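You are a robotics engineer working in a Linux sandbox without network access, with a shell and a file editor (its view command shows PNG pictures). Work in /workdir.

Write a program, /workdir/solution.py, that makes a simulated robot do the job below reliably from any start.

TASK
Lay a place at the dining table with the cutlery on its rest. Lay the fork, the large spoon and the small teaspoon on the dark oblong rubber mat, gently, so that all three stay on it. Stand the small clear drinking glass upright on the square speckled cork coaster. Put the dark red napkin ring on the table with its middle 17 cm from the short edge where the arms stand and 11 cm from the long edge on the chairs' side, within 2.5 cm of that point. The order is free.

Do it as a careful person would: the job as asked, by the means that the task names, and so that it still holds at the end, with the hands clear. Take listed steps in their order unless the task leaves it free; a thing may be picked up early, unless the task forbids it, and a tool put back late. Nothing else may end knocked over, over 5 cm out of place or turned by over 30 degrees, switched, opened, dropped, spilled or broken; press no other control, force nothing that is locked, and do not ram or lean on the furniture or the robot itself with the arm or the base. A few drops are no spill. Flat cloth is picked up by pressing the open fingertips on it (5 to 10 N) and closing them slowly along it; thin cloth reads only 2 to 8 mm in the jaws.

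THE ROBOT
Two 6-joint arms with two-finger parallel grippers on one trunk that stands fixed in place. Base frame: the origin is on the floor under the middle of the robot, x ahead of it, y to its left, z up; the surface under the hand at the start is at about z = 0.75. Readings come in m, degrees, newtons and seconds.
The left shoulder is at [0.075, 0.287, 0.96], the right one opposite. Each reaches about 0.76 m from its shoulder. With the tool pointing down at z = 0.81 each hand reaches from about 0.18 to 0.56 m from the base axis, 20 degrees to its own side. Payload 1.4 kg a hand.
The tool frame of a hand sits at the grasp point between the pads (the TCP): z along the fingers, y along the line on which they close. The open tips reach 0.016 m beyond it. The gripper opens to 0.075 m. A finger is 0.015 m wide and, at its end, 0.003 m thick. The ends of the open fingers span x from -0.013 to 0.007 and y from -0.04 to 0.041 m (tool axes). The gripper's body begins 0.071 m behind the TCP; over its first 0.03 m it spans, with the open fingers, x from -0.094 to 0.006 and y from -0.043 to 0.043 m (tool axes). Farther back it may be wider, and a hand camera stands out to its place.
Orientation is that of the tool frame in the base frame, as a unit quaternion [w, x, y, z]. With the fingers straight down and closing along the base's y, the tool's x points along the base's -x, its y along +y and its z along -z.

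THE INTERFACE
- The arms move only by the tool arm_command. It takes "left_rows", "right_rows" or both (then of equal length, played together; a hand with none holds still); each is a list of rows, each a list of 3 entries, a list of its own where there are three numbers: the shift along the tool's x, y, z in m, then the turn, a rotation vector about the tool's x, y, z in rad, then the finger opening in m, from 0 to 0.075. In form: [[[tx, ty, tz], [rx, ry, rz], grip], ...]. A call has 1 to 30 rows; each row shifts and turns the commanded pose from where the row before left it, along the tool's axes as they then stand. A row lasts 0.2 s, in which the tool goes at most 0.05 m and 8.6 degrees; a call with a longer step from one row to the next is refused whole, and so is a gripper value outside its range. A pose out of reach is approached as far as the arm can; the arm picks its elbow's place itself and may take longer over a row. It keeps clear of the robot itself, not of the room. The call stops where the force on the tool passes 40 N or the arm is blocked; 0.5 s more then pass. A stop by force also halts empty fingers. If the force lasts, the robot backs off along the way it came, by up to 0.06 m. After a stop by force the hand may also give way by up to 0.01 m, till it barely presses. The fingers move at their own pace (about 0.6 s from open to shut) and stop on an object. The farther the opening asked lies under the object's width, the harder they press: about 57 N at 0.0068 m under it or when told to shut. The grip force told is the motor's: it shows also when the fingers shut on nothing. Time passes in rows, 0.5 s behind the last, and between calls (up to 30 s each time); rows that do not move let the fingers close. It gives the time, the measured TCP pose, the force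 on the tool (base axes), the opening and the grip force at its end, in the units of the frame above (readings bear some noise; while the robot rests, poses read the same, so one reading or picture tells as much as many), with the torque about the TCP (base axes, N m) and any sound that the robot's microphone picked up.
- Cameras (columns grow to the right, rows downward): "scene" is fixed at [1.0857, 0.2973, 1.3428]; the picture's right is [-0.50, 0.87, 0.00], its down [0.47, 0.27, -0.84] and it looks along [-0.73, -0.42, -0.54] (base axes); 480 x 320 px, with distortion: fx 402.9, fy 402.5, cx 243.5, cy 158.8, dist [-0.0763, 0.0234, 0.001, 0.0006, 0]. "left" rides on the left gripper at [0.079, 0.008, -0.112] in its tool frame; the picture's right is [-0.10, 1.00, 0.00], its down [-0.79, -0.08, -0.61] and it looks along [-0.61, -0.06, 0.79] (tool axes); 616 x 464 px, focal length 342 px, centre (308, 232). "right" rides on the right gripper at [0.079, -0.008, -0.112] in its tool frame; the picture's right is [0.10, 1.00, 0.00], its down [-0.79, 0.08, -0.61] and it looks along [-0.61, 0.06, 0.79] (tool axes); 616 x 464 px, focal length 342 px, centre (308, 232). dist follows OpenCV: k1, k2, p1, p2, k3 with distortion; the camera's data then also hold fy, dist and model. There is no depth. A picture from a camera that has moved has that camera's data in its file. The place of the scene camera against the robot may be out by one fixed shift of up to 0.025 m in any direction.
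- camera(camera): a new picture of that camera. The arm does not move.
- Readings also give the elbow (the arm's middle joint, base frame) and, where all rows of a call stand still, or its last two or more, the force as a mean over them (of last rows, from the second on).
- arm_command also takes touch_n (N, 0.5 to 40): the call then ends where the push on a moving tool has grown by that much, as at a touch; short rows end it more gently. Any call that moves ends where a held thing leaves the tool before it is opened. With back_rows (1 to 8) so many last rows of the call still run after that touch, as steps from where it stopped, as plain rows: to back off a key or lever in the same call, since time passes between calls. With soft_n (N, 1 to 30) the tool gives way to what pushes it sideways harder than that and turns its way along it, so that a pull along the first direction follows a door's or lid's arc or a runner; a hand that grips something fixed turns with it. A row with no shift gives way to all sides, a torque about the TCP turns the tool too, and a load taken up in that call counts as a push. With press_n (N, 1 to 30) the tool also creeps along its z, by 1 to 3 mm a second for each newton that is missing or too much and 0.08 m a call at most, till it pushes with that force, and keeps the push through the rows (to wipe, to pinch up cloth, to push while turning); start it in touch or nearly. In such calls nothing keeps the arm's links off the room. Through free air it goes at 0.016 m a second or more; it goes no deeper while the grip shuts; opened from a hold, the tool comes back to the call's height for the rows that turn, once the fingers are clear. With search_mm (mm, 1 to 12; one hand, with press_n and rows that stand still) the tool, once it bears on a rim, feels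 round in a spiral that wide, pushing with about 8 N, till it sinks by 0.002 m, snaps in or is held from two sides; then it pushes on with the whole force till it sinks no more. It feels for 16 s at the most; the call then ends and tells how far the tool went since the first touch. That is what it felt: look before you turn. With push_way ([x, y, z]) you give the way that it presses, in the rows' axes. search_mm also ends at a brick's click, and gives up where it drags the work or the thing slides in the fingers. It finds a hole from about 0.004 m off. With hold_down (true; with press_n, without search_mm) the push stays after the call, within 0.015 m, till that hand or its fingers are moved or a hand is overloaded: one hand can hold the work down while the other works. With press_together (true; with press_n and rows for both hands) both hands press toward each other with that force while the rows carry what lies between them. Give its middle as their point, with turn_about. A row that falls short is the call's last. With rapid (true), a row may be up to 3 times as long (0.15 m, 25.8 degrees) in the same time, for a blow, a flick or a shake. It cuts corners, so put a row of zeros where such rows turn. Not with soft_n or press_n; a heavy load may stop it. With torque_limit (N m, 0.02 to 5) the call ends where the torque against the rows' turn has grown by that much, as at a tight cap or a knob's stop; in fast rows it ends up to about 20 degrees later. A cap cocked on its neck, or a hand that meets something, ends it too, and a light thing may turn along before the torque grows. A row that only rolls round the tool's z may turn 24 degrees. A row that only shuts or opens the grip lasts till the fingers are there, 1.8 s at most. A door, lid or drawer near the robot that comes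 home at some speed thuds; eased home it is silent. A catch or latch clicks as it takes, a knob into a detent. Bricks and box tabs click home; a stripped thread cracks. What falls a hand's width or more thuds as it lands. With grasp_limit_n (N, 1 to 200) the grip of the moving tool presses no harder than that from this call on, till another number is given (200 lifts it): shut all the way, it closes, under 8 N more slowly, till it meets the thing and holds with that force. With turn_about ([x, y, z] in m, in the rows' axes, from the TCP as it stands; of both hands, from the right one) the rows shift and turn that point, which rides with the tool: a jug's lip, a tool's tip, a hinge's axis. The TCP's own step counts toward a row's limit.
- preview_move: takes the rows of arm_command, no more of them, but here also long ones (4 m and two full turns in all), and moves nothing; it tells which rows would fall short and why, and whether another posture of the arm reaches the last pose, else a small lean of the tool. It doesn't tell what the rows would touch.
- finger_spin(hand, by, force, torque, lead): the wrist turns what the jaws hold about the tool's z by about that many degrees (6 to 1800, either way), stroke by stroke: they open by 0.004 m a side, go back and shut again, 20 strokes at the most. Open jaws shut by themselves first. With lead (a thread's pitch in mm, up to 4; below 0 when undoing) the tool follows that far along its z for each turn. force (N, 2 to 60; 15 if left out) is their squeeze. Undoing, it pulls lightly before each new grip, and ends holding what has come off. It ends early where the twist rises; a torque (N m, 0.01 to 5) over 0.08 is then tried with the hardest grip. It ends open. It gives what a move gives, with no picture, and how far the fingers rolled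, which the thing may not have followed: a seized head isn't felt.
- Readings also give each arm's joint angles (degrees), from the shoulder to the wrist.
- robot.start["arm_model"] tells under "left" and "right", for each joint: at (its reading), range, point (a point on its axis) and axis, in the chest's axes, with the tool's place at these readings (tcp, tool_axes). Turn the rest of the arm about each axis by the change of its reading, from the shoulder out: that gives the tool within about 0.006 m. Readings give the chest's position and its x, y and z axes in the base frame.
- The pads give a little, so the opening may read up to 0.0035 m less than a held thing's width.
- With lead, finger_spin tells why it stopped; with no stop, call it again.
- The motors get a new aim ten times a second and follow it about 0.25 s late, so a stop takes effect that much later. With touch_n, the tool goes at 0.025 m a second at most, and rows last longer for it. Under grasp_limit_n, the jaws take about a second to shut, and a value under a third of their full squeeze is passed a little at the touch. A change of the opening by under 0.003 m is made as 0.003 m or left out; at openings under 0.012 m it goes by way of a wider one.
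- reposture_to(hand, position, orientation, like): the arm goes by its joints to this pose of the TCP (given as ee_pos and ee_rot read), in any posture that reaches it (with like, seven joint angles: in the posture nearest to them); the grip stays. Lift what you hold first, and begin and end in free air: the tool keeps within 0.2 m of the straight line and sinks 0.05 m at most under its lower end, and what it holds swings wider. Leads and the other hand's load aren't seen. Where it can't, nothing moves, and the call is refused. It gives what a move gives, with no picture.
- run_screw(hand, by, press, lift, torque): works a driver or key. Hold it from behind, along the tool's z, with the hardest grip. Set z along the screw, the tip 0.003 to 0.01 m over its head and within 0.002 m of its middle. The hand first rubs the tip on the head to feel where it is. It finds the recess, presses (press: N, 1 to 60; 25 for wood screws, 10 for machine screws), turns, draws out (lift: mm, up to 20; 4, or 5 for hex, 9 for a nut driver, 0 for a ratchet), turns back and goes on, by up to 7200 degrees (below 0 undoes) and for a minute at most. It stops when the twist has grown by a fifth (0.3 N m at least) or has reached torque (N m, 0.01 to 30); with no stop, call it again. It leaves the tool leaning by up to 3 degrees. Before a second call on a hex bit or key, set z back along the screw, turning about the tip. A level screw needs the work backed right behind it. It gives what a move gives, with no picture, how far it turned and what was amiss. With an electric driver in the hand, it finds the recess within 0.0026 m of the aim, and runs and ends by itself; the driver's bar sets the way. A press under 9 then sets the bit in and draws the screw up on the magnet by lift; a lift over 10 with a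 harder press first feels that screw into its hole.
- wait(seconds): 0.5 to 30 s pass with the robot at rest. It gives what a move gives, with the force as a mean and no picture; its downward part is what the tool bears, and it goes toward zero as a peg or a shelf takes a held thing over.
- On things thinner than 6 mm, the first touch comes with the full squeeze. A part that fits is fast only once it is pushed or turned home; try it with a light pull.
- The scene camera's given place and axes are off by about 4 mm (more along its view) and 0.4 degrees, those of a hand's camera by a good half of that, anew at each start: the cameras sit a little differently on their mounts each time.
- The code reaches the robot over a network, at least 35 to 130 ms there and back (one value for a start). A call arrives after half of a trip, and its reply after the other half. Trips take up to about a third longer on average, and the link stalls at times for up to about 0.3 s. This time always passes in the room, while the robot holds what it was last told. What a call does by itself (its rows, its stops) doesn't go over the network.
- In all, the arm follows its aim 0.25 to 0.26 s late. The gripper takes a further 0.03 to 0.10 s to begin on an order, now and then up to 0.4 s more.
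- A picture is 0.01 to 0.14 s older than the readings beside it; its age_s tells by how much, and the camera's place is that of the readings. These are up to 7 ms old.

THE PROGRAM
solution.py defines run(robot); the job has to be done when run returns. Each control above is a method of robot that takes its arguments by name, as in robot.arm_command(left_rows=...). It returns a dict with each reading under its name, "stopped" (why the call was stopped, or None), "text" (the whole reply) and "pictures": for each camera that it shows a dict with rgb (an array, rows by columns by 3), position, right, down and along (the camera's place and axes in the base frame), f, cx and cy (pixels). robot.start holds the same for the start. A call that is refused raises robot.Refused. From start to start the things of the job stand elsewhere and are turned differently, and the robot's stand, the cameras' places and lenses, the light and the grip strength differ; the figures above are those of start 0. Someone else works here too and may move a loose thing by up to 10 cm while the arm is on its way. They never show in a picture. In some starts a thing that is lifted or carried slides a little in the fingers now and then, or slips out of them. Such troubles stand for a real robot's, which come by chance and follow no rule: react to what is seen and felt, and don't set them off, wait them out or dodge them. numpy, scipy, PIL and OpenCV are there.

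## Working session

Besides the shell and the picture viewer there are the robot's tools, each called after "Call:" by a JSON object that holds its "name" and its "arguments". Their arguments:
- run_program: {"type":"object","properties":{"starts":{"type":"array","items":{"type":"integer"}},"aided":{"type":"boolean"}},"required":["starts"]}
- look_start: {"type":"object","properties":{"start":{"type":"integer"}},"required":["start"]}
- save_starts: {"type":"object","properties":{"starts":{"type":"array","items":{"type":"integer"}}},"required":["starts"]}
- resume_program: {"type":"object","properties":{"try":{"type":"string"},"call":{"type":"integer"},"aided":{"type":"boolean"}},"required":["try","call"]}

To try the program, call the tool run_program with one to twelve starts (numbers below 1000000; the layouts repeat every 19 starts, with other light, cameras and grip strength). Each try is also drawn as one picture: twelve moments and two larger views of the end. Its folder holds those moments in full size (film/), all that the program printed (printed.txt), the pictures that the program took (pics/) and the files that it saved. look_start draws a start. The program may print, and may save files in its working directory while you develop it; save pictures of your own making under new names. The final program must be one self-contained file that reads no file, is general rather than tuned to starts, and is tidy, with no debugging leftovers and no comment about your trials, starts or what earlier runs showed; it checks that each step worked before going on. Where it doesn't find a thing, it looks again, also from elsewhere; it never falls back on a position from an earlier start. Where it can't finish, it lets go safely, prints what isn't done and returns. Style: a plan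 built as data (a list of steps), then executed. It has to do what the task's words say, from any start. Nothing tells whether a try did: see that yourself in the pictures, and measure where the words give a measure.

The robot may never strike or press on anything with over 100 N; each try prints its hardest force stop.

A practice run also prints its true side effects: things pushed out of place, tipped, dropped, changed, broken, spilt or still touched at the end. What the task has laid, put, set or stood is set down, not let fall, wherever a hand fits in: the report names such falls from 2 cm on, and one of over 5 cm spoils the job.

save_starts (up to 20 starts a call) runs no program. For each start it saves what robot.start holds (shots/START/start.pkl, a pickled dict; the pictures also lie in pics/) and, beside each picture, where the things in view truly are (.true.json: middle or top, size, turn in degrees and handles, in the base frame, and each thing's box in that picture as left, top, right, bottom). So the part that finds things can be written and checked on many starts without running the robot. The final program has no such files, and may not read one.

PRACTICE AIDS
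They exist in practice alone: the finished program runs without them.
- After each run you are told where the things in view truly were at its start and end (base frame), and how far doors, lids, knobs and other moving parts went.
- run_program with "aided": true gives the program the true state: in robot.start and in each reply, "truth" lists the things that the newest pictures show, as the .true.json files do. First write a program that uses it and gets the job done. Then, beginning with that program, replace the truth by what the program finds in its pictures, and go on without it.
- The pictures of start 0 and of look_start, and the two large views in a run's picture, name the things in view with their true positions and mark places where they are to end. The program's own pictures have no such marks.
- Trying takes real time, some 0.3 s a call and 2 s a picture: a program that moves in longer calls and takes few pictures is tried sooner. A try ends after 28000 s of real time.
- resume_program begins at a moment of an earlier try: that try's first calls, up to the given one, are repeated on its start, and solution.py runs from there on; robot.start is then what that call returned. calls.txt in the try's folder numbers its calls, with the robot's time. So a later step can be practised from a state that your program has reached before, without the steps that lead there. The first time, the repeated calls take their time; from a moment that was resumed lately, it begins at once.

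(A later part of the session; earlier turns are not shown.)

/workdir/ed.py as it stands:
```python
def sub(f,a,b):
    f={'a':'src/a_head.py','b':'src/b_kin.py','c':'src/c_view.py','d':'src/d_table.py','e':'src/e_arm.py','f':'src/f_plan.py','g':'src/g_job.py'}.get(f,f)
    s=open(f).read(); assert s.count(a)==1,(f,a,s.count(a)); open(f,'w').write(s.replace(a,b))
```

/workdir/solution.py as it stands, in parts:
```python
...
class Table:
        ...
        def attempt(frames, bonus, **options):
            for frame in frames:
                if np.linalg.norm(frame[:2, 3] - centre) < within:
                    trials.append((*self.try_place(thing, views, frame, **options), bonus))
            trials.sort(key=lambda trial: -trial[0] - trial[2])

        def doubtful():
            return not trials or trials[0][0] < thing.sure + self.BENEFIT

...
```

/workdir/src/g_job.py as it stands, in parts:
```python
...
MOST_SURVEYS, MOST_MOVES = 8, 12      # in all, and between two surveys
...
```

```bash
cd /workdir && cat src/c_view.py
```

```text
# ---------------------------------------------------------------- pictures

class View:
    """A picture from a hand's camera, as four channels: redness, brightness, blueness, yellowness."""

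    ERROR_SPREAD = np.r_[[0.0007] * 3, np.radians([0.25] * 3)]

    def __init__(self, picture, chain, read, joints, opening):
        self.chain, self.read, self.effect = chain, read, chain.error_effect(joints)
        self.error = np.zeros(6)        # what the arm's steady error leaves unexplained in this picture
        self.cues = {}
        axes = np.array([picture["right"], picture["down"], picture["along"]]).T
        self.mount = np.linalg.inv(read) @ pose(picture["position"], turn(rotvec(axes)))
        self.focal, self.centre = picture["f"], np.array([picture["cx"], picture["cy"]]) - 0.5
        self.update()
        red, green, blue = cv2.split(np.log(cv2.GaussianBlur(picture["rgb"].astype(np.float32), (0, 0), 0.8) + 8))
        self.channels = np.dstack([red - green, green, blue, green - blue])
        self.channels[self.hand_mask(opening)] = np.nan

    def update(self):
        self.tool = twisted(self.read, self.effect @ self.chain.error + self.error)
        self.camera = self.tool @ self.mount
        self.eye = self.camera[:3, 3]

    def project(self, points):
        """Pixels and depths of points in the base frame."""
        local = (points - self.eye) @ self.camera[:3, :3]
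        depth = np.maximum(local[..., 2:], 1e-3)
        return local[..., :2] / depth * self.focal + self.centre, depth[..., 0]

    def hand_mask(self, opening):
        mask = np.zeros(self.channels.shape[:2], np.uint8)
        parts = [box_points(PALM)] + [finger[i:i + 2].reshape(-1, 3) for finger in finger_sections(opening)
                                      for i in range(len(finger) - 1)]
        for part in parts:
            pixels, _ = self.project(transform(self.tool, part))
            cv2.fillConvexPoly(mask, cv2.convexHull(np.int32(pixels)), 1)
        return cv2.dilate(mask, cv2.getStructuringElement(cv2.MORPH_ELLIPSE, (15, 15))) > 0

    def mask(self, thing, margin):
        """The pixels that a thing covers."""
        pixels, depth = self.project(thing.outline(self.eye, margin)[0])
        mask = np.zeros(self.channels.shape[:2], np.uint8)
        return (cv2.fillPoly(mask, [np.int32(pixels)], 1) if depth.max() > 0.02 else mask) > 0

    def cue(self, thing):
        """The thing's contrast in this picture. The last few are kept."""
        if thing.cue not in self.cues:
            self.cues = dict(list(self.cues.items())[-1:] + [(thing.cue, thing.contrast(self))])
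        return self.cues[thing.cue]


def sample(image, pixels):
    """The image at these pixels (at least two leading axes); NaN outside it."""
    grid = np.clip(pixels, -10, 1e4).astype(np.float32).reshape(-1, pixels.shape[-2], 2)
    values = cv2.remap(image, grid, None, cv2.INTER_LINEAR, borderValue=(np.nan,) * 4)
    return values.reshape(pixels.shape[:-1] + image.shape[2:])


def ground_grid(low, high, step, z=0.0):
    xs, ys = np.meshgrid(np.arange(low[0], high[0], step), np.arange(low[1], high[1], step), indexing="ij")
    return np.dstack([xs, ys, np.full_like(xs, z)])


# ---------------------------------------------------------------- the things and their outlines

def rounded_rectangle(length, width, radius):
    angles = np.linspace(0, np.pi / 2, 6) + np.arange(4)[:, None] * np.pi / 2
    centres = np.array([[1, 1], [-1, 1], [-1, -1], [1, -1]]) * [length / 2 - radius, width / 2 - radius]
    return (centres[:, None] + radius * heading(angles)[..., :2]).reshape(-1, 2)


def spoon_outline(length, handle, bowl_length, bowl_width):
    neck = np.pi - np.arcsin(handle / bowl_width)
    bowl = heading(np.linspace(-neck, neck, 20))[:, :2] * [bowl_length / 2, bowl_width / 2]
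    return np.vstack([[[-length / 2, handle / 2], [-length / 2, -handle / 2]], bowl + [(length - bowl_length) / 2, 0]])


def fork_outline(length, handle, head_length, head_width):
    neck = length / 2 - head_length
    side = np.array([[-length / 2, -handle / 2], [neck, -handle / 2], [neck, -head_width / 2],
                     [length / 2, -head_width / 2]])
    return np.vstack([side, side[::-1] * [1, -1]])


@dataclass(eq=False)
class Thing:
    """Something on the table. Its cue (weights on a view's channels) rises by about 1 at its outline, outward."""

    name: str
    height: float
    cue: tuple
    frame: np.ndarray = None        # its pose, at the middle of its underside; None while it is not known
    ceiling: float = np.inf         # a rise beyond this is the edge of something else
    sure: float = 0.62              # the share of its outline that has to be seen on edges
    small: bool = True              # whether it is put on other things, and not they on it
    closed: bool = True             # whether the outline goes all the way round
    width: float = 0.0              # between the jaws
    play: float = 0.022             # how much wider the jaws open for it
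    squeeze: float = 200.0          # the limit of the grip's force
    weight: float = 0.0             # in N, if it is enough to pull the arm down
    lift: float = 0.028             # how high it is carried: low, but with room to slide down in the fingers
    long = False                    # whether it can lie across another thing

    @property
    def centre(self):
        return self.frame[:3, 3] + self.frame[:3, 2] * self.height / 2

    @property
    def yaw(self):
        return np.arctan2(self.frame[1, 0], self.frame[0, 0])

    @property
    def top(self):
        return transform(self.frame, self.body())[:, 2].max()

    @property
    def size(self):
        return 2 * np.linalg.norm(self.body()[:, :2], axis=1).max()

    def in_jaws(self):
        """Its pose once the jaws have closed on it."""
        return self.frame

    def visible(self, twists):
        """The part of these twists that changes its outline."""
        return twists

    def guesses(self, views, low, high):
        """Poses between low and high in which it may be."""
        return candidates(self, views, low, high)

    def fallen(self, views, low, high):
        """Poses between low and high in which it may be lying on its side."""
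        return []

    def contrast(self, view):
        return view.channels @ np.float32(self.cue)

    def depth(self, points):
        """How far these points lie inside its footprint; below 0 outside."""
        corners = self.footprint()[:, :2]
        sides = np.roll(corners, -1, 0) - corners
        offsets = points[..., None, :2] - corners
        share = np.clip(np.sum(offsets * sides, -1) / np.sum(sides * sides, -1), 0, 1)
        distance = np.linalg.norm(offsets - share[..., None] * sides, axis=-1).min(-1)
        bearings = np.arctan2(offsets[..., 1], offsets[..., 0])
        winding = wrap(np.roll(bearings, -1, -1) - bearings).sum(-1)
        return np.where(np.abs(winding) > 1, distance, -distance)


@dataclass(eq=False)
class Flat(Thing):
    """A flat thing with a counterclockwise outline."""

    corners: np.ndarray = None
    edge: tuple = (0.0, 0.0)        # heights of the outline where it faces the camera, and where not
    yaws: np.ndarray = field(default_factory=lambda: np.arange(-180, 180, 3))

    def __post_init__(self):
        corners = np.vstack([self.corners, self.corners[:1]]) if self.closed else self.corners[:3]
        sides = np.diff(corners, axis=0)
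        ends = np.r_[0, np.cumsum(np.linalg.norm(sides, axis=1))]
        along = (np.arange(120) + 0.5) / 120 * ends[-1]
        side = np.searchsorted(ends, along) - 1
        self.tangents = np.c_[unit(sides)[side], np.zeros(120)]
        self.points = np.c_[corners[side], np.zeros(120)] + self.tangents * (along - ends[side])[:, None]
        self.weights = np.ones(120)

    def outline(self, eye, margin=0.0):
        """Points of the outline as seen from eye, and its tangents there."""
        points, tangents = transform(self.frame, self.points), self.tangents @ self.frame[:3, :3].T
        outward = np.cross(tangents, self.frame[:3, 2])
        facing = np.sum(outward * (eye - points), -1) > 0
        return points + margin * outward + np.outer(np.where(facing, *self.edge), self.frame[:3, 2]), tangents

    def body(self):
        """Its corners, below and above, in its own axes."""
        return np.vstack([np.c_[self.corners, np.full(len(self.corners), z)] for z in (0, self.height)])

    def footprint(self):
        return transform(self.frame, self.body()[:len(self.corners)])

    def response(self, views, grid, blur):
        """How well the outline fits at each place of a grid, and at which yaw."""
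        step = grid[1, 0, 0] - grid[0, 0, 0]
        slopes, total = np.zeros(grid.shape[:2] + (2,)), np.full(grid.shape[:2], 1e-6)
        for view in views:
            pixels, depth = view.project(grid + self.edge[1] * UP)
            top = ndimage.gaussian_filter(sample(view.cue(self), pixels), blur / step * 0.6, truncate=2.5)
            slope = np.dstack(np.gradient(top)) * 2.5 * blur / step
            weight = np.isfinite(slope).all(-1) / np.maximum(depth, 0.25) ** 2
            slope = np.nan_to_num(slope)
            rise = np.linalg.norm(slope, axis=-1, keepdims=True)
            slope *= (ndimage.maximum_filter(rise, 5) < self.ceiling) / np.sqrt(0.25 + rise ** 2)
            slopes, total = slopes + slope * weight[..., None], total + weight
        slopes = np.float32(slopes / total[..., None])
        best, best_yaw = np.full(total.shape, -1.0), np.zeros(total.shape)
        for yaw in np.radians(self.yaws):
            spin = turn(yaw * UP)
            cells = np.round((self.points @ spin.T)[:, :2] / step).astype(int)
            first = np.minimum(cells.min(0), 0)
            normals = np.cross(self.tangents @ spin.T, UP) * self.weights[:, None] / self.weights.sum()
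            kernel = np.zeros((*(np.maximum(cells.max(0), 0) - first + 1), 2), np.float32)
            np.add.at(kernel, tuple((cells - first).T), normals[:, :2])
            fit = sum(cv2.filter2D(slopes[..., i], -1, kernel[..., i], anchor=(-int(first[1]), -int(first[0])),
                                   borderType=cv2.BORDER_CONSTANT) for i in range(2))
            best_yaw[fit > best] = yaw
            best = np.maximum(best, fit)
        return best, best_yaw


@dataclass(eq=False)
class Top(Flat):
    """The table's top. Its outline runs along the first two sides only, and only wood can make it."""

    def contrast(self, view):
        cue = super().contrast(view)
        return np.minimum(cue, np.nanpercentile(cue[::8, ::8], 20) + 1)


@dataclass(eq=False)
class Cutlery(Flat):
    balance: float = 0.0            # where it is gripped, from its middle toward its head
    mat: Flat = None
    cue_on_mat, long = (0, -2.0, 0, 0), True

    def __post_init__(self):
        super().__post_init__()
        plain = (np.abs(self.tangents[:, 0]) > 0.999) & (np.abs(self.points[:, 1]) < self.width * 0.51)
        self.weights = np.where(plain, 1.0, 2.0)
        self.points[~plain & (self.points[:, 0] > 0), 2] = max(0.0, self.height * 0.8 - self.edge[1])

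    def in_jaws(self):
        return level(self.frame[:3, 3], self.yaw)

    def guesses(self, views, low, high):
        return candidates(self, views, low, high) + candidates(self, views, low, high, TABLE_Z + self.mat.height)

    def contrast(self, view):
        """One cue on the wood and another on the mat, each against its own ground, so that no step lies between."""
        inner, outer = (view.mask(self.mat, margin) for margin in (-0.004, 0.004))
        result = np.full(inner.shape, -np.inf, np.float32)
        for weights, certain, possible in ((self.cue, ~outer, ~inner), (self.cue_on_mat, inner, outer)):
            cue = view.channels @ np.float32(weights)
            used = np.float32(certain & np.isfinite(cue))
            total, count = (cv2.blur(part, (91, 91)) for part in (np.nan_to_num(cue) * used, used))
            result = np.maximum(result, np.where(possible & (count > 1e-3), cue - total / (count + 1e-6), -np.inf))
        return np.where(np.isinf(result), np.nan, result)


@dataclass(eq=False)
class Round(Thing):
    """An upright thing with a round, perhaps tapering wall."""

    radii: tuple = (0.0, 0.0)       # of its outline, at the foot and at the top
    foot: float = 0.0               # the height where its outline begins
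    wall: float = 0.0               # how far it reaches beyond its outline
    weights = np.ones(48)

    @property
    def taper(self):
        """How far its wall leans outward, per height."""
        return (self.radii[1] - self.radii[0]) / self.height

    def visible(self, twists):
        spin = np.r_[0, 0, 0, self.frame[:3, 2]]
        return twists - np.multiply.outer(twists @ spin, spin)

    def outline(self, eye, margin=0.0):
        """Points of the silhouette as seen from eye, and its tangents there."""
        offset = np.einsum("...i,...ij->...j", eye - self.frame[..., :3, 3], self.frame[..., :3, :3])
        (x, y, z), taper = np.split(offset, 3, -1), self.taper
        half = np.arccos(np.clip((self.radii[0] + taper * z) / (np.hypot(x, y) + 1e-9), -1, 1))
        below, above = 2 * half - 2 * np.pi * (z < self.foot), 2 * np.pi * (z > self.height) - 2 * half
        share, ones = (np.arange(12) + 0.5) / 12, np.ones(12)
        angles = np.concatenate([below * share - half, half * ones, half + above * share, -half * ones], -1)
        senses = np.repeat(np.sign(np.concatenate([below, 0 * half, above, 0 * half], -1)), 12, -1)[..., None]
        heights = self.foot + np.r_[0 * ones, share, ones, share[::-1]][:, None] * (self.height - self.foot)
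        outward, rising = heading(np.arctan2(y, x) + angles), np.repeat([0, 1, 0, -1], 12)[:, None]
        points = outward * (self.radii[0] + taper * heights + margin) + heights * UP
        tangents = senses * np.cross(UP, outward) + rising * (UP + taper * outward)
        return transform(self.frame, points), tangents @ np.swapaxes(self.frame[..., :3, :3], -1, -2)

    def body(self):
        """Its rims, below and above, in its own axes."""
        rim = heading(np.arange(16) * np.pi / 8)
        return np.vstack([rim * (radius + self.wall) + z * UP for radius, z in zip(self.radii, (0, self.height))])

    def footprint(self):
        points = transform(self.frame, self.body())
        return points[cv2.convexHull(np.float32(points[:, :2]), returnPoints=False)[:, 0]]

    def fallen(self, views, low, high):
        (foot, top), half = self.radii, self.height / 2
        corners = np.array([[-half, -foot], [half, -top], [half, top], [-half, foot]])
        side = Flat(self.name, 2 * top, self.cue, ceiling=self.ceiling, corners=corners, edge=(top, top),
                    yaws=np.arange(-90, 90, 10))
        lying = pose([-half, 0, foot + self.wall], turn([0, np.pi / 2 - self.taper, 0]))
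        return [frame @ level([0, 0, 0], flip) @ lying for frame in candidates(side, views, low, high)
                for flip in (0, np.pi)]

    def response(self, views, grid, blur):
        total, count = np.zeros(grid.shape[:2]), np.zeros(grid.shape[:2])
        for view in views:
            cue = cv2.blur(view.cue(self), (3, 3))
            for row, centres in enumerate(grid):
                outlines = replace(self, frame=level(centres, 0.0)).outline(view.eye)
                pixels, normals, scale = project_outline(view, *outlines)
                across = normals * scale[..., None] * blur
                rise = sample(cue, pixels + across) - sample(cue, pixels - across)
                total[row] += np.nansum(np.clip(rise, -0.7, 0.7) * (np.abs(rise) < self.ceiling), -1) / 0.7
                count[row] += np.isfinite(rise).sum(-1)
        return total / np.maximum(count, len(self.weights)), np.zeros(total.shape)


def project_outline(view, points, tangents):
    """An outline's pixels, its outward normals in the picture, and the pixels per metre there."""
    pixels, depth = view.project(points)
    along = unit(view.project(points + 1e-3 * tangents)[0] - pixels)
    return pixels, along[..., ::-1] * [-1, 1], view.focal / depth


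def make_things():
    metal = (4.0, 0, -0.25, 0)
    mat = Flat("mat", 0.012, (4.0, 1.2, 0, 0), corners=rounded_rectangle(0.2475, 0.108, 0.02), edge=(0.0034, 0.0096),
               yaws=np.arange(-90, 90, 3), small=False)
    things = [
        Top("table", 0.0, (-8.0, 0, 0, 0), corners=np.array([[0, 0.75], [0, 0], [0.45, 0], [1, 0], [1, 1], [0, 1]]),
            edge=(-0.025, 0), yaws=np.arange(-16, 17, 2), small=False, closed=False, sure=0.55),
        mat,
        Flat("coaster", 0.006, (0, -2.5, 0, 0), corners=rounded_rectangle(0.09, 0.09, 0.012), edge=(0.003, 0.0045),
             yaws=np.arange(-45, 45, 5), small=False),
        Flat("pill box", 0.022, (3.0, 0, 0, 0), corners=rounded_rectangle(0.21, 0.042, 0.003), edge=(0.001, 0.022),
             yaws=np.arange(-90, 90, 3), small=False),
        Cutlery("fork", 0.004, metal, corners=fork_outline(0.185, 0.012, 0.052, 0.024), edge=(0.001, 0.0026),
                width=0.012, balance=0.0, mat=mat),
        Cutlery("spoon", 0.007, metal, corners=spoon_outline(0.184, 0.012, 0.052, 0.036), edge=(0.001, 0.003),
                width=0.012, balance=0.018, mat=mat),
        Cutlery("teaspoon", 0.005, metal, corners=spoon_outline(0.135, 0.010, 0.038, 0.026), edge=(0.001, 0.0026),
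                width=0.010, balance=0.010, mat=mat),
        Round("ring", 0.03, (-2.0, 0, 0, 0), radii=(0.0217, 0.0217), wall=0.002, width=0.044, squeeze=25,
              lift=0.036, sure=0.55),
        Round("glass", 0.085, (12.0, 1.0, 0, -4.0), ceiling=2.3, radii=(0.0205, 0.0283), foot=0.005, wall=0.002,
              width=0.056, squeeze=25, weight=2.0, lift=0.046),
    ]
    return {thing.name: thing for thing in things}


# ---------------------------------------------------------------- fitting outlines to pictures

def find_edges(thing, view, reach):
    """For each point of the outline the strongest edge within reach (m) of it."""
    points, tangents = thing.outline(view.eye)
    pixels, normals, scale = project_outline(view, points, tangents)
    span = np.clip(reach * scale, 2.5, 60)[:, None]
    offsets = np.linspace(-1, 1, 41) * span
    half_step = normals[:, None] * np.maximum(1.5, span / 10)[..., None]
    cue, spots = view.cue(thing), pixels[:, None] + normals[:, None] * offsets[..., None]
    rise = sample(cue, spots + half_step) - sample(cue, spots - half_step)
    seen = np.isfinite(rise[:, 20])
    best = np.argmax(np.nan_to_num(rise) * np.exp(-0.4 * (offsets / span) ** 2), 1)
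    index = np.arange(len(points))
    strength = np.nan_to_num(rise[index, best]) * (seen & ~np.any(np.abs(rise) > thing.ceiling, 1))
    return dict(points=points, normals=normals, scale=scale, miss=offsets[index, best], seen=seen,
                strength=np.clip(strength / 0.35 - 0.3, 0, 1))


def agreement(thing, views):
    """The share of the visible outline that lies on edges, and the share that is visible at all."""
    hits = count = 0.0
    seen = np.zeros(len(thing.weights), bool)
    for view in views:
        edges = find_edges(thing, view, 0.004)
        near = np.abs(edges["miss"]) < np.maximum(1.8, 0.0022 * edges["scale"])
        hits += np.sum(thing.weights * edges["strength"] * near)
        count += np.sum(thing.weights * edges["seen"])
        seen |= edges["seen"]
    return hits / max(count, 1), np.average(seen, weights=thing.weights)


LEVEL = np.array([0.02, 0.02, 1e-6, 1e-6, 1e-6, 0.2])       # how freely a fit may shift and turn a thing
LOOSE = np.array([0.02, 0.02, 0.005, 0.1, 0.1, 0.2])


def fit(things, views, reaches, calibrate=False, freedom=LEVEL):
    """Move the outlines onto the edges; with calibrate, find the errors of the arms and views along with them."""
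    erring = list(dict.fromkeys([view.chain for view in views] + views)) if calibrate else []
    spreads = [freedom] * len(things) + [owner.ERROR_SPREAD for owner in erring]
    ends = np.cumsum([len(spread) for spread in spreads])
    columns = {owner: slice(end - len(spread), end) for owner, spread, end in zip(things + erring, spreads, ends)}
    prior = np.concatenate(spreads) ** -2.0
    for reach in reaches:
        rows, misses, weights, softness = [], [], [], []
        for view, thing in product(views, things):
            edges = find_edges(thing, view, reach)
            used = edges["strength"] > 0
            points, normals, scale = edges["points"][used], edges["normals"][used], edges["scale"][used]
            slant = np.sum(normals * (view.project(points)[0] - view.centre), 1) / view.focal
            pull = scale[:, None] * np.c_[normals, -slant] @ view.camera[:3, :3].T
            row = np.zeros((len(points), ends[-1]))
            row[:, columns[thing]] = thing.visible(np.c_[pull, np.cross(points - thing.frame[:3, 3], pull)])
            if calibrate:
                row[:, columns[view]] = -np.c_[pull, np.cross(points - view.tool[:3, 3], pull)]
                row[:, columns[view.chain]] = row[:, columns[view]] @ view.effect
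            rows.append(row)
            misses.append(edges["miss"][used])
            weights.append(edges["strength"][used] / 2.5 ** 2)
            softness.append(np.maximum(0.8, 0.3 * reach * scale))
        rows, misses, weights, softness = map(np.concatenate, (rows, misses, weights, softness))
        values = np.concatenate([np.zeros(6 * len(things))] + [owner.error for owner in erring])
        step = np.zeros(ends[-1])
        for _ in range(4):
            weighted = rows.T * weights / (1 + ((misses - rows @ step) / softness) ** 2)
            step = np.linalg.solve(weighted @ rows + np.diag(prior), weighted @ misses - prior * values)
        for thing in things:
            thing.frame = twisted(thing.frame, thing.visible(step[columns[thing]]))
        for owner in erring:
            owner.error = owner.error + step[columns[owner]]
        for view in views:
            view.update()


def candidates(thing, views, low, high, floor=TABLE_Z, blur=0.004, count=6):
    """The level poses on this floor in which the outline fits best, best first."""
    grid = ground_grid(low, high, 0.005 if isinstance(thing, Round) else 0.7 * blur, floor)
    response, yaws = thing.response(views, grid, blur)
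    peaks = np.argwhere(response == ndimage.maximum_filter(response, 7))
    peaks = sorted(map(tuple, peaks), key=lambda peak: -response[peak])[:count]
    return [level(grid[peak], yaws[peak]) for peak in peaks]
```

```bash
cd /workdir && cat src/b_kin.py src/e_arm.py src/f_plan.py; cat rec.py; cat scores.py res.py
```

```text
# ---------------------------------------------------------------- kinematics

class Chain:
    """One arm's joints, and the error between the pose that is read and the true one."""

    ERROR_SPREAD = np.r_[np.radians([0.7, 1, 1, 2, 2, 2]), [0.003] * 3, np.radians([2.5] * 3)]
    LEAST_BEND = np.radians(38)         # with a straighter elbow the arm follows its aim badly

    def __init__(self, start, side):
        model = start["arm_model"][side]
        chest = pose(start["chest position"], np.array(start["chest axes"]).T)
        self.real = [i for i, axis in enumerate(model["axis"]) if any(axis)]
        self.rest = np.radians(model["at"])[self.real]
        self.limits = np.radians(model["range"])[self.real]
        self.points = transform(chest, np.array(model["point"])[self.real])
        self.axes = unit(np.array(model["axis"])[self.real] @ chest[:3, :3].T)
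        self.tool = chest @ pose(model["tcp"], turn(rotvec(np.array(model["tool_axes"]).T)))
        self.error = np.zeros(12)       # joint offsets, then a shift and a turn in the tool's axes

    def forward(self, joints):
        """The tool's pose and its Jacobian."""
        link = np.broadcast_to(np.eye(4), joints.shape[:-1] + (4, 4))
        axes, points = [], []
        for i, (axis, point) in enumerate(zip(self.axes, self.points)):
            axes.append(link[..., :3, :3] @ axis)
            points.append(link[..., :3, :3] @ point + link[..., :3, 3])
            spin = turn(np.multiply.outer(joints[..., i] - self.rest[i], axis))
            link = link @ pose(point - spin @ point, spin)
        tool, axes, points = link @ self.tool, np.stack(axes, -2), np.stack(points, -2)
        jacobian = np.concatenate([np.cross(axes, tool[..., None, :3, 3] - points), axes], -1)
        return tool, np.swapaxes(jacobian, -1, -2)

    def wrist(self, tools):
        """Where the wrist is, seen from the first joint."""
        local = np.linalg.inv(self.tool)[None, :3] @ np.r_[self.points[5], 1]
        return transform(tools, local)[..., 0, :] - self.points[0]

    def guess(self, tools):
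        bearing, resting = (np.arctan2(wrist[..., 1], wrist[..., 0]) for wrist in map(self.wrist, (tools, self.tool)))
        joints = np.zeros(tools.shape[:-2] + (6,)) + np.radians([0, 25, 95, 45, 90, 0])
        joints[..., 0] = self.rest[0] + (bearing - resting) * self.axes[0, 2]
        return joints

    def inverse(self, tools, joints=None, rounds=18):
        """Joint angles for these poses, and how far (rad) they stay from their ends; below 0 if out of reach."""
        joints = self.guess(tools) if joints is None else joints
        scale = np.array([1, 1, 1, 0.2, 0.2, 0.2])
        for _ in range(rounds):
            reached, jacobian = self.forward(joints)
            miss, jacobian = twist_between(reached, tools) * scale, jacobian * scale[:, None]
            if np.abs(miss).max() < 1e-4:
                break
            flipped = np.swapaxes(jacobian, -1, -2)
            step = np.linalg.solve(flipped @ jacobian + 2e-5 * np.eye(6), flipped @ miss[..., None])[..., 0]
            joints = joints + step / np.maximum(1, np.abs(step).max(-1, keepdims=True) / 0.5)
            joints[..., 2] = np.maximum(joints[..., 2], np.radians(20))
        slack = np.minimum(joints - self.limits[:, 0], self.limits[:, 1] - joints).min(-1)
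        slack = np.minimum(slack, 0.4 * (joints[..., 2] - self.LEAST_BEND))
        return joints, np.where(np.abs(miss).max(-1) < 1e-3, slack, -1.0)

    def error_effect(self, joints):
        """The matrix that turns self.error into a twist of the tool."""
        tool, jacobian = self.forward(joints)
        mount = np.zeros_like(jacobian)
        mount[..., :3, :3] = mount[..., 3:, 3:] = tool[..., :3, :3]
        return np.concatenate([jacobian, mount], -1)

    def true_pose(self, read, joints):
        return twisted(read, self.error_effect(joints) @ self.error)

    def solve(self, tools):
        """For true poses: the joint angles that have to be read there, and their slack."""
        joints, slack = self.inverse(tools, rounds=6)
        for rounds in (2, 10):
            joints, slack = self.inverse(twisted(tools, -self.error_effect(joints) @ self.error), joints, rounds)
        return joints, slack

    def yaw(self, tool):
        """The hand's yaw, counted so that the wrist can turn from any one value straight to any other."""
        offset = tool[..., :2, 3] - self.points[0, :2]
        bearing = np.arctan2(offset[..., 1], offset[..., 0])
        return bearing + wrap(np.arctan2(-tool[..., 0, 1], tool[..., 1, 1]) - bearing)


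def read_state(reply, side, chain):
    """The tool's pose and the joint angles in a reply."""
    axes = Rotation.from_quat(np.roll(reply[side + "_ee_rot"], -1)).as_matrix()
    return pose(reply[side + "_ee_pos"], axes), np.radians(reply[side + "_joint angles"])[chain.real]


# ---------------------------------------------------------------- an arm

class Arm:
    """Moves one hand along true poses and takes pictures with its camera."""

    FRICTION = np.radians([0.15, 0.5, 0.42, 0.33, 0.28, 0.33])      # how far each joint trails its aim
    STIFFNESS = np.array([80, 80, 80, 20, 20, 20])                  # N m per rad

    def __init__(self, robot, side, rest):
        self.robot, self.side, self.chain = robot, side, Chain(robot.start, side)
        self.rest, self.other = rest, None  # the pose in which it waits, and the other arm
        self.note(robot.start)
        self.aim, self.grip = self.read, FULL_OPENING
        self.thing = self.hold = None       # what it holds, and the pose of that in the tool frame
        self.load = 0.0                     # the weight that it bears
        self.failed = []                    # grasps that came to nothing

    def note(self, reply):
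        self.read, self.joints = read_state(reply, self.side, self.chain)
        self.opening = reply[self.side + "_grip_width"]

    @property
    def tool(self):
        return self.chain.true_pose(self.read, self.joints)

    def grips(self, thing):
        return -0.005 < self.opening - thing.width < 0.007

    def rows(self, aims):
        steps = np.linalg.inv(np.concatenate([self.aim[None], aims[:-1]])) @ aims
        return {self.side + "_rows": [[step[:3, 3].tolist(), rotvec(step[:3, :3]).tolist(), self.grip]
                                      for step in steps]}

    def play(self, aims, **options):
        """Send the hand through these poses (as read), and check that it got through with what it holds."""
        aims = np.concatenate([line(start, end, 0.034)[1:] for start, end in zip([self.aim, *aims], aims)])
        for part in np.array_split(aims, (len(aims) + 29) // 30):
            reply = self.robot.arm_command(**self.rows(part), **options)
            self.note(reply)
            self.aim = part[-1]
            stopped = reply["stopped"] or next((key for key in reply if "out of reach" in key), None)
            if stopped:
                dev("STOPPED", len(self.robot.log), reply["text"][-500:].replace("\n", " | "))  #DEV
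                self.come_to_rest()
            if self.thing and not self.grips(self.thing):
                raise Trouble(f"the {self.thing.name} slipped out of the fingers")
            if stopped:
                raise Trouble(f"the {self.side} arm was stopped: {stopped}")

    def come_to_rest(self):
        """After a stop the robot's aim is not known: set it to where the hand is."""
        reply = self.robot.wait(seconds=1.0)
        with suppress(self.robot.Refused):
            reply = self.robot.reposture_to(hand=self.side, position=reply[self.side + "_ee_pos"],
                                            orientation=reply[self.side + "_ee_rot"],
                                            like=reply[self.side + "_joint angles"])
        self.note(reply)
        self.aim = self.read

    def against_load(self, joints):
        """The joints' aims that keep the load from pulling them away from these angles."""
        return joints + self.load * self.chain.forward(joints)[1][..., 2, :] / self.STIFFNESS

    def aims(self, path, step):
        """Aims along a path of true poses: eased in and out, and ahead of each joint by its friction."""
        joints, slack = self.chain.solve(path)
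        if slack.min() < -0.1:
            raise Trouble(f"the {self.side} arm does not reach that far")
        steps = np.maximum(extent(twist_between(path[:-1], path[1:])), 0.2 * np.abs(np.diff(joints[:, 2])))
        lengths = np.r_[0, np.cumsum(steps + 1e-9)]
        count = int(lengths[-1] / step) + 3
        paces = np.minimum(np.minimum(np.arange(count), np.arange(count)[::-1]) + 1, 3)
        marks = np.r_[0, np.cumsum(paces)] / paces.sum() * lengths[-1]
        joints = np.array([np.interp(marks, lengths, joint) for joint in joints.T]).T
        lead = self.FRICTION * np.clip(np.diff(joints, axis=0) / 5e-4, -1, 1)
        return self.chain.forward(self.against_load(joints[1:]) + lead)[0]

    def can_follow(self, path):
        """Whether the robot finds this path in reach and clear of its own body."""
        aims = self.aims(path, 0.01)
        aims = aims[np.unique(np.linspace(0, len(aims) - 1, 28).astype(int))]
        return "every row is in reach" in self.robot.preview_move(**self.rows(aims))

    def follow(self, path, step):
        self.play(self.aims(path, step))

    def move_to(self, target, step):
        self.follow(line(self.tool, target), step)

    def settle(self, target, within=0.0015):
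        """Correct the aim, with little force, until the hand rests at this true pose."""
        wanted = self.chain.solve(target)[0]
        sag = self.against_load(wanted) - wanted
        for _ in range(4):
            if extent(twist_between(self.tool, target)) < within:
                return
            reached, aimed = self.chain.inverse(np.array([self.read, self.aim]))[0]
            miss, lead = wanted - reached, aimed - reached - sag
            push = np.sign(miss) * np.clip(lead * np.sign(miss), self.FRICTION, 4 * self.FRICTION)
            self.play(self.chain.forward((wanted + sag + np.where(np.abs(miss) > 1e-3, push, lead))[None])[0])
        if extent(twist_between(self.tool, target)) > 0.012:
            raise Trouble(f"something is in the way of the {self.side} hand")

    def touch_down(self, target, first):
        """Lower the hand in steps, from the height first over this pose to below it, until something holds it up."""
        lags = []  #DEV
        for height in np.arange(first, -0.015, -0.0045):
            self.move_to(shifted(target, height * UP), 0.005)
            lags.append("%.0f:%.1f" % (height * 1000, 1000 * (self.tool[2, 3] - target[2, 3] - height)))  #DEV
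            if self.tool[2, 3] > target[2, 3] + height + np.interp(height, [0, 0.01], [0.003, 0.008]):
                break
        dev("lags", *lags)  #DEV

    def set_grip(self, opening, **options):
        self.grip = float(min(FULL_OPENING, opening))
        self.play(np.array([self.aim] * 2), **options)

    def close_on(self, thing):
        """Grip a thing that lies between the jaws."""
        self.set_grip(0, grasp_limit_n=thing.squeeze)
        if not self.grips(thing):
            raise Trouble(f"the {thing.name} was not gripped")
        self.thing, self.load = thing, thing.weight
        self.hold = np.linalg.inv(self.tool) @ thing.in_jaws()
        self.hold[1, 3] = 0     # the jaws have centred it

    def withdraw(self, height):
        """Back the hand away from the table to this height, as far as that is in reach."""
        rise = TABLE_Z + height - self.tool[2, 3]
        path = line(self.tool, backed_off(self.tool, max(0, rise)))
        slack = self.chain.solve(path)[1]
        path = path[np.cumsum(slack < np.clip(slack[0] - 0.02, -0.09, -0.02)) == 0]
        if len(path) > 2:
            self.follow(path, 0.012)

    def look(self):
        self.note(self.robot.wait(seconds=0.5))
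        picture = self.robot.camera(camera=self.side)["pictures"][self.side]
        return View(picture, self.chain, self.read, self.joints, self.opening)


# ---------------------------------------------------------------- planning

class Space:
    """How much room there is around any point, with some things left out."""

    BEAM_X, BEAM_HEIGHT = 0.16, 0.16        # the beam that carries the arms

    def __init__(self, table, without=()):
        self.low, self.cell = np.r_[table.LOW, TABLE_Z], table.CELL
        heights = np.where(table.grid[..., 0] < self.BEAM_X, self.BEAM_HEIGHT, table.clutter)
        for thing in table.known():
            if thing.closed and thing not in without:
                cells = np.int32((thing.footprint()[:, 1::-1] - table.LOW[::-1]) / self.cell * 16)
                shape = cv2.fillPoly(np.zeros_like(heights), [cells], thing.top - TABLE_Z, shift=4)
                heights = np.maximum(heights, shape)
        layers = [np.ones(heights.shape, np.float32)]
        for level in np.arange(self.cell / 4, 0.24, self.cell):
            solid = np.uint8(heights > level)
            outside, inside = (cv2.distanceTransform(part, cv2.DIST_L2, 5) for part in (1 - solid, solid))
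            layers.append(np.minimum((outside - inside) * self.cell, np.maximum(layers[-1], 0) + self.cell))
        self.room = np.dstack(layers[1:])

    def clearance(self, points, allowance=0.0):
        """The least room around these points (along their last axis but one)."""
        cells = np.clip(np.round((points - self.low) / self.cell).astype(int), 0, np.array(self.room.shape) - 1)
        return (self.room[cells[..., 0], cells[..., 1], cells[..., 2]] + allowance).min(-1)


def shortfall(value, wanted):
    return np.maximum(0, 1 - value / wanted) ** 2


def backed_off(hands, distance=0.08):
    return shifted(hands, unit(UP - hands[..., :3, 2]) * distance)


def grasps(thing):
    """Hand poses that grip the thing where it is, and how awkward each is."""
    if isinstance(thing, Cutlery):
        yaw, tilt, shift = (axis.ravel() for axis in np.meshgrid(
            [0, 180], np.arange(-16, 50, 8), [-0.045, -0.03, -0.02, -0.01, 0, 0.01]))
        axes = hand_axes(thing.yaw + np.radians(yaw), np.radians(tilt))
        points = transform(thing.frame, np.outer(thing.balance + shift, [1, 0, 0]))
        points[:, 2] += 0.004 * np.abs(axes[:, 2, 0])
        return pose(points - axes @ TIP, axes), (tilt / 25) ** 2 + (shift / 0.02) ** 2
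    least = 0 if thing.frame[2, 2] > 0.5 else -56
    yaw, tilt = (axis.ravel() for axis in np.meshgrid(np.arange(-180, 180, 10), np.arange(least, 58, 7)))
    axes = hand_axes(np.radians(yaw), np.radians(tilt))
    hands = thing.frame @ pose(max(0.021, thing.height - 0.027) * UP - 0.002 * axes[..., 0], axes)
    fine = (np.abs(hands[:, 2, 1]) < 0.1) & (hands[:, 2, 2] < -0.5)
    return hands[fine], (tilt[fine] / 40) ** 2


def straddle(table, thing, grasp):
    """The grasp moved aside, and the opening, with which the fingertips pass between a thing and its neighbours.

    Where a fingertip has no room beside the mat or the coaster, the jaws open far to the other side and reach
    down to the table, so that they rake the thing clear as they close.
    """
    gaps, sink = np.full(2, thing.play / 2), 0.0
    if isinstance(thing, Cutlery):
        beside = transform(grasp, TIP + np.outer([-1, 1], [0, thing.width / 2 + 0.006, 0]))
        higher = [other for other in table.known() if other is not thing and other.top > beside[0, 2] + 0.002]
        room = np.min([np.ones(2)] + [-other.depth(beside) / 2 for other in higher], 0)
        if room.min() < 0.003 and any(not other.small and other.depth(beside).max() > -0.006 for other in higher):
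            gaps[np.argmax(room)], sink = 0.04, max(0.0, beside[0, 2] - TABLE_Z - 0.002)
        gaps = np.clip(room, 0.003, gaps)
    shift = grasp[:3, 1] * (gaps[1] - gaps[0]) / 2 - sink * UP
    return shifted(grasp, shift), min(FULL_OPENING, thing.width + gaps.sum())


def pose_costs(arm, hands, space, opening, lift):
    """How hard it is for the arm to come down to each of these poses; infinite where it cannot."""
    slack = arm.chain.solve(np.array([hands, backed_off(hands), shifted(hands, lift * UP)]))[1].min(0)
    wrists = arm.chain.wrist(hands)[:, :2]
    span = np.linalg.norm(wrists, axis=1)
    apart = np.linalg.norm(wrists + arm.chain.points[0, :2] - arm.other.rest[:2, 3], axis=1)
    costs, fine = np.full(len(hands), np.inf), (slack > 0.015) & (span > 0.14)
    points = hand_points(opening)
    nimble = np.interp(points[:, 2], [-0.02, 0.005], [0, 0.012])       # the fingertips need less room than the rest
    room = np.min([space.clearance(transform(backed_off(hands[fine], distance), points), nimble)
                   for distance in (0, 0.025, 0.05, 0.08)], 0)
    above = transform(hands[fine], points[points[:, 2] < -0.05])[..., 2].min(-1) - TABLE_Z - 0.012
    costs[fine] = np.where((room > -0.012) & (above > 0.008), 0, np.inf) + (
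        8 * shortfall(room, 0.022) + 8 * shortfall(above, 0.025) + 4 * shortfall(slack[fine], 0.12)
        + 20 * shortfall(span[fine], 0.22) + 40 * shortfall(apart[fine], 0.24))
    return costs


def best_transfer(arm, table, thing, goals, hands=None):
    """The cost and the hand's poses at both ends of the easiest way to take the thing to one of the goals."""
    costs = np.zeros(1)
    if hands is None:
        hands, costs = grasps(thing)
        around = Space(table, (thing, table.support(thing, thing.centre)))
        costs = costs + pose_costs(arm, hands, around, thing.width + thing.play, thing.lift)
        for failed in arm.failed:
            costs += 2 * (extent(twist_between(failed, hands)) < 0.05)
        best = np.argsort(costs)[:min(100, np.isfinite(costs).sum())]
        hands, costs = hands[best], costs[best]
    if not len(hands) or not len(goals):
        return np.inf, None, None
    ends = goals[:, None] @ np.linalg.inv(thing.in_jaws()) @ hands
    around = Space(table, (thing, table.support(thing, goals[0, :3, 3])))
    arrivals = pose_costs(arm, ends.reshape(-1, 4, 4), around, thing.width + 0.012, thing.lift)
    costs = costs + arrivals.reshape(ends.shape[:2]) + 0.15 * np.abs(arm.chain.yaw(ends) - arm.chain.yaw(hands))
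    goal, grasp = np.unravel_index(np.argmin(costs), costs.shape)
    return costs[goal, grasp], hands[grasp], ends[goal, grasp]


def routes(arm, end, space, points, margin):
    """Paths of the hand to a pose that are in reach and have room, the best first."""
    start, found = arm.tool, []
    spin = (arm.chain.yaw(end) - arm.chain.yaw(start)) * UP
    lean = rotvec(turn(-spin) @ end[:3, :3] @ start[:3, :3].T)
    aside = np.cross(UP, end[:3, 3] - start[:3, 3])
    length = extent(np.r_[end[:3, 3] - start[:3, 3], spin + lean])
    share = np.linspace(0, 1, int(length / 0.005) + 2)[:, None]
    for lift, bow in product((None, 0, 0.015, 0.03, 0.05, 0.075, 0.1, 0.13), (0, -0.12, 0.12, -0.25, 0.25)):
        places = start[:3, 3] + share * (end[:3, 3] - start[:3, 3]) + bow * np.sin(np.pi * share) * aside
        if lift is not None:
            places[:, 2] = max(start[2, 3], end[2, 3]) + lift
        across = pose(places, turn(share * spin) @ turn(share * lean) @ start[:3, :3])
        path = np.concatenate([line(start, across[0])[:-1], across, line(across[-1], end)[1:]])
        room = space.clearance(transform(path[::2], points))
        if room.min() > min(0.004, room[0], room[-1]) - 0.003:
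            detour = 0 if lift is None else 0.1 + 8 * lift
            found.append((shortfall(room, margin).sum() * 2 + detour + 1.5 * abs(bow), path))
    for _, path in sorted(found, key=lambda pair: pair[0]):
        slack = arm.chain.solve(path)[1]
        if slack.min() > np.clip(slack[0] - 0.005, -0.09, 0):
            yield path


import pickle
class Recorder:
    def __init__(s,robot): s.r=robot; s.start=robot.start; s.Refused=robot.Refused; s.log=[]
    def __getattr__(s,name):
        def call(**k):
            try: r=getattr(s.r,name)(**k)
            except s.Refused as e: s.log.append((name,k,str(e))); raise
            s.log.append((name,k,r)); return r
        return call
    def save(s): pickle.dump((s.start,s.log),open('rec.pkl','wb')); open('dev.txt','w').write('\n'.join(DEVLOG)+'\n')
DEVLOG=[]
def dev(*a): DEVLOG.append(' '.join(map(str,a)))
def state(arm,target):
    t=twist_between(target,arm.tool);r=next(x[2] for x in arm.robot.log[::-1] if not isinstance(x[2],str) and 'left_ee_pos' in x[2])
    return 'd%s r%s F%s w%.1f'%(np.round(t[:3]*1000,1).tolist(),np.round(np.degrees(t[3:]),1).tolist(),np.round(r[arm.side+'_ft_force']).astype(int).tolist(),arm.opening*1000)
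import sys,re,collections,numpy as np
S=collections.defaultdict(list)
for run in sys.argv[1:]:
    try: L=open(run+'/dev.txt').read().splitlines()
    except OSError: continue
    held=False
    for i,l in enumerate(L):
        if l.startswith('=='): held=False
        if l.startswith('shut'): held=True
        m=re.match(r"  locate ([a-z ]+) (\d+) \['([\d.]+)([+-][\d.]+)'",l)
        if m: S[m[1],'survey' if int(m[2])>1 else 'after' if held else 'before'].append((float(m[3]),run[5:].replace('start',''),m[4]))
for k in sorted(S):
    v=sorted(S[k]);print(k,len(v),'p10 %.2f'%np.percentile([x[0] for x in v],10),' '.join('%.2f%s@%s'%(a,'' if c=='+0.15' else '*',b) for a,b,c in v[:9]))
import sys,glob,re,os
for r in sorted(glob.glob('runs/%s_*'%sys.argv[1])):
    print('##',r)
    if os.path.exists(r+'/dev.txt'):
        for l in open(r+'/dev.txt'):
            if re.match(r'(!!|DROPPED|preview)',l): print('  ',l.rstrip()[:150])
```

```bash
cd /workdir && grep -n "fork\|^!!\|survey" runs/025_start115/dev.txt | cut -c1-170 | head -40; python3 scores.py runs/02[2-4]_* | cut -c1-220
```

```text
5:  locate fork 13 ['0.97+0.00', '0.77+0.00', '0.50+0.00'] [ 380.8 -172. ]
14:survey [7, 6] {'table': [226, -360], 'mat': [405, -78], 'coaster': [380, 130], 'pill box': [476, 319], 'fork': [384, -178], 'spoon': [382, -238], 'teaspoon': [438, 21]
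15:choose fork ['10.9', '0.0']
16:== fork right  yaw -1 tilt 0
18:  locate fork 1 ['1.00+0.15'] [-0.7  1.1]
20:  locate fork 1 ['0.35+0.15', '0.62-0.15', '0.38-0.15'] [-5.5 11.1]
21:  locate fork 1 ['0.61+0.15', '0.46-0.15', '0.45-0.15'] [-6.  13.9]
22:!! 63 the fork has been moved
23:  locate fork 1 ['0.42+0.15', '0.20-0.15', '0.00-0.15'] [ 0.1 -2.7]
24:  locate fork 1 ['0.55+0.15', '0.61-0.15', '0.40-0.15'] [-7.3  0.1]
25:choose fork ['7.7', '0.5']
26:== fork right  yaw 1 tilt 16
28:  locate fork 1 ['0.45+0.15', '0.18-0.15', '0.00-0.15'] [ 1.3 -2.7]
29:  locate fork 1 ['0.55+0.15', '0.62-0.15', '0.39-0.15'] [-0.2 -0.2]
31:  locate fork 1 ['0.39+0.15', '0.60-0.15', '0.54-0.15'] [ 3.1 -4.3]
32:  locate fork 1 ['0.57+0.15', '0.40-0.15', '0.38-0.15'] [-0.2 -0.1]
42:  locate fork 1 ['0.43+0.15', '0.62-0.15', '0.26-0.15'] [-1.   2.9]
43:  locate fork 1 ['0.73-0.15', '0.73-0.15', '0.39+0.15'] [-50.9   4.5]
44:!!! 102 the fork is not to be seen where it was
55:  locate fork 13 ['0.92+0.00', '0.92+0.00', '0.66+0.00'] [-47.5  -0.5]
56:survey [7, 6] {'table': [224, -363], 'mat': [406, -81], 'coaster': [382, 128], 'pill box': [479, 316], 'spoon': [382, -240], 'teaspoon': [439, 18], 'ring': [475, 78], 
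57:choose fork ['0.4', '0.0']
58:== fork right  yaw -1 tilt 0
60:  locate fork 1 ['0.99+0.15'] [-2.1  2.1]
62:  locate fork 1 ['1.00+0.15'] [-0.2  0.8]
72:  locate fork 1 ['0.97+0.15'] [-0.8  1.2]
102:!! 233 the teaspoon slipped out of the fingers
144:  locate fork 13 ['0.86+0.15'] [-2.1  4.3]
150:survey [7, 6] {'table': [228, -362], 'mat': [406, -79], 'coaster': [381, 130], 'pill box': [475, 316], 'fork': [404, -47], 'spoon': [400, -103], 'teaspoon': [425, -75
('coaster', 'after') 53 p10 0.57 0.00@023_111 0.31@024_114 0.32*@024_110 0.48@022_107 0.57@023_110 0.57@023_110 0.58@022_109 0.61@022_107 0.63@023_112
('coaster', 'survey') 61 p10 0.67 0.38*@023_110 0.38*@023_110 0.50*@022_108 0.50*@022_108 0.63*@024_115 0.64*@023_115 0.67*@023_115 0.68*@024_115 0.69@023_115
('fork', 'after') 24 p10 0.90 0.85@022_109 0.88@023_117 0.89@023_110 0.91@022_100 0.91@023_116 0.92@023_112 0.93@023_118 0.93@024_110 0.94@022_101
('fork', 'before') 58 p10 0.97 0.43@022_104 0.93@022_105 0.93*@022_105 0.95@022_105 0.95@022_109 0.96*@022_104 0.98*@024_110 0.99@022_100 0.99@022_100
('fork', 'survey') 57 p10 0.87 0.35*@022_108 0.35*@022_108 0.39*@023_110 0.39*@023_110 0.85@023_115 0.86@023_115 0.87@022_108 0.87@023_114 0.88@023_110
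('glass', 'after') 27 p10 0.64 0.52@023_114 0.54@023_111 0.62@023_110 0.65@022_102 0.66@022_107 0.66@023_114 0.69@023_110 0.71@022_106 0.72@023_117
('glass', 'before') 178 p10 0.56 0.00@023_114 0.41@023_114 0.43@023_110 0.45@023_110 0.50@023_114 0.50@023_114 0.51@023_114 0.51@023_115 0.51@023_115
('glass', 'survey') 60 p10 0.61 0.34*@023_110 0.34*@023_110 0.39*@022_108 0.39*@022_108 0.56@022_105 0.56@022_105 0.62@022_104 0.62@022_104 0.62@023_112
('mat', 'after') 138 p10 0.95 0.76@022_102 0.87@022_102 0.90@022_100 0.91@023_118 0.92@023_110 0.92@024_110 0.93@023_110 0.93@023_118 0.93@024_110
('mat', 'survey') 32 p10 0.78 0.04@023_110 0.07@022_108 0.77@022_108 0.78@023_115 0.79@022_102 0.79@022_105 0.79@023_114 0.79@023_115 0.79@023_115
('pill box', 'survey') 68 p10 0.56 0.35*@023_110 0.35*@023_110 0.44*@024_115 0.46*@022_108 0.46*@022_108 0.52*@023_115 0.53@023_115 0.58@023_115 0.58@023_115
('ring', 'after') 27 p10 0.69 0.65@022_107 0.67@024_107 0.69@023_115 0.69@024_114 0.69@024_115 0.70@023_114 0.83@022_100 0.88@022_106 0.94@023_117
('ring', 'before') 81 p10 0.73 0.69@022_107 0.69@023_113 0.69@023_115 0.71@022_109 0.71@022_109 0.71@024_115 0.73@022_109 0.73@023_111 0.73@023_113
('ring', 'survey') 57 p10 0.74 0.26*@023_110 0.26*@023_110 0.46*@022_108 0.46*@022_108 0.72*@022_109 0.73@023_117 0.74*@022_101 0.74*@023_113 0.75*@022_104
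('spoon', 'after') 23 p10 0.96 0.95@024_110 0.96@022_102 0.96@023_110 0.97@022_107 0.97@023_115 0.98@022_106 0.98@023_114 0.98@023_117 0.98@024_114
('spoon', 'before') 57 p10 0.98 0.00@023_117 0.03@023_117 0.04@023_117 0.33*@023_117 0.82*@022_103 0.98@022_103 0.98@022_103 0.98@022_104 0.98@023_114
('spoon', 'survey') 57 p10 0.82 0.30*@022_108 0.30*@022_108 0.32*@023_110 0.32*@023_110 0.82@022_102 0.82@022_108 0.82@023_115 0.82@024_110 0.83@023_115
('table', 'survey') 61 p10 0.66 0.24*@023_110 0.24*@023_110 0.34*@022_108 0.34*@022_108 0.60*@022_109 0.61*@022_109 0.66@023_110 0.68*@023_115 0.68@023_115
('teaspoon', 'after') 23 p10 0.94 0.87@023_115 0.88@024_115 0.94@022_104 0.94@023_116 0.95@022_103 0.96@022_101 0.96@023_113 0.96@024_114 0.97@022_100
('teaspoon', 'before') 53 p10 0.95 0.59*@023_113 0.80*@023_113 0.82@022_101 0.91@022_101 0.94@024_115 0.95*@022_108 0.95@023_115 0.96@023_116 0.97@023_111
('teaspoon', 'survey') 61 p10 0.72 0.34*@022_108 0.34*@022_108 0.39*@023_110 0.39*@023_110 0.71*@023_110 0.71*@023_110 0.72*@022_101 0.74*@022_108 0.74*@022_108
```

```bash
cd /workdir && python3 - <<'EOF'
from ed import sub
sub('d','''        It is first sought at rest. Several views can also show it leaning on something or lying on its side.
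        """
        expected, trials = thing.frame if expected is None else expected, []
''','''        It is first sought at rest. Several views can also show it leaning on something or lying on its side.
        In a single view a long thing has to show clearly, since it looks much the same when moved along its length.
        """
        expected, trials, several = thing.frame if expected is None else expected, [], len(views) > 1
''')
sub('d','attempt([expected], self.BENEFIT, enough=0.3)','attempt([expected], self.BENEFIT if several or not thing.long else 0, enough=0.3)')
sub('d','attempt(guesses, 0 if len(views) > 1 else -self.BENEFIT)','attempt(guesses, 0 if several else -self.BENEFIT)')
sub('d','if doubtful() and thing.small and len(views) > 1:','if doubtful() and thing.small and several:')
sub('c','    long = False                    # whether it can lie across another thing','    long = False                    # whether it is long and thin, so that it can lie across another thing')
sub('g','MOST_SURVEYS, MOST_MOVES = 8, 12 ','MOST_SURVEYS, MOST_MOVES = 10, 12')
EOF
grep -n "MOST_SURVEYS, " src/g_job.py; python3 build.py dev && python3 -m py_compile solution.py && echo ok
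```

```text
90:MOST_SURVEYS, MOST_MOVES = 10, 12     # in all, and between two surveys
ok
```

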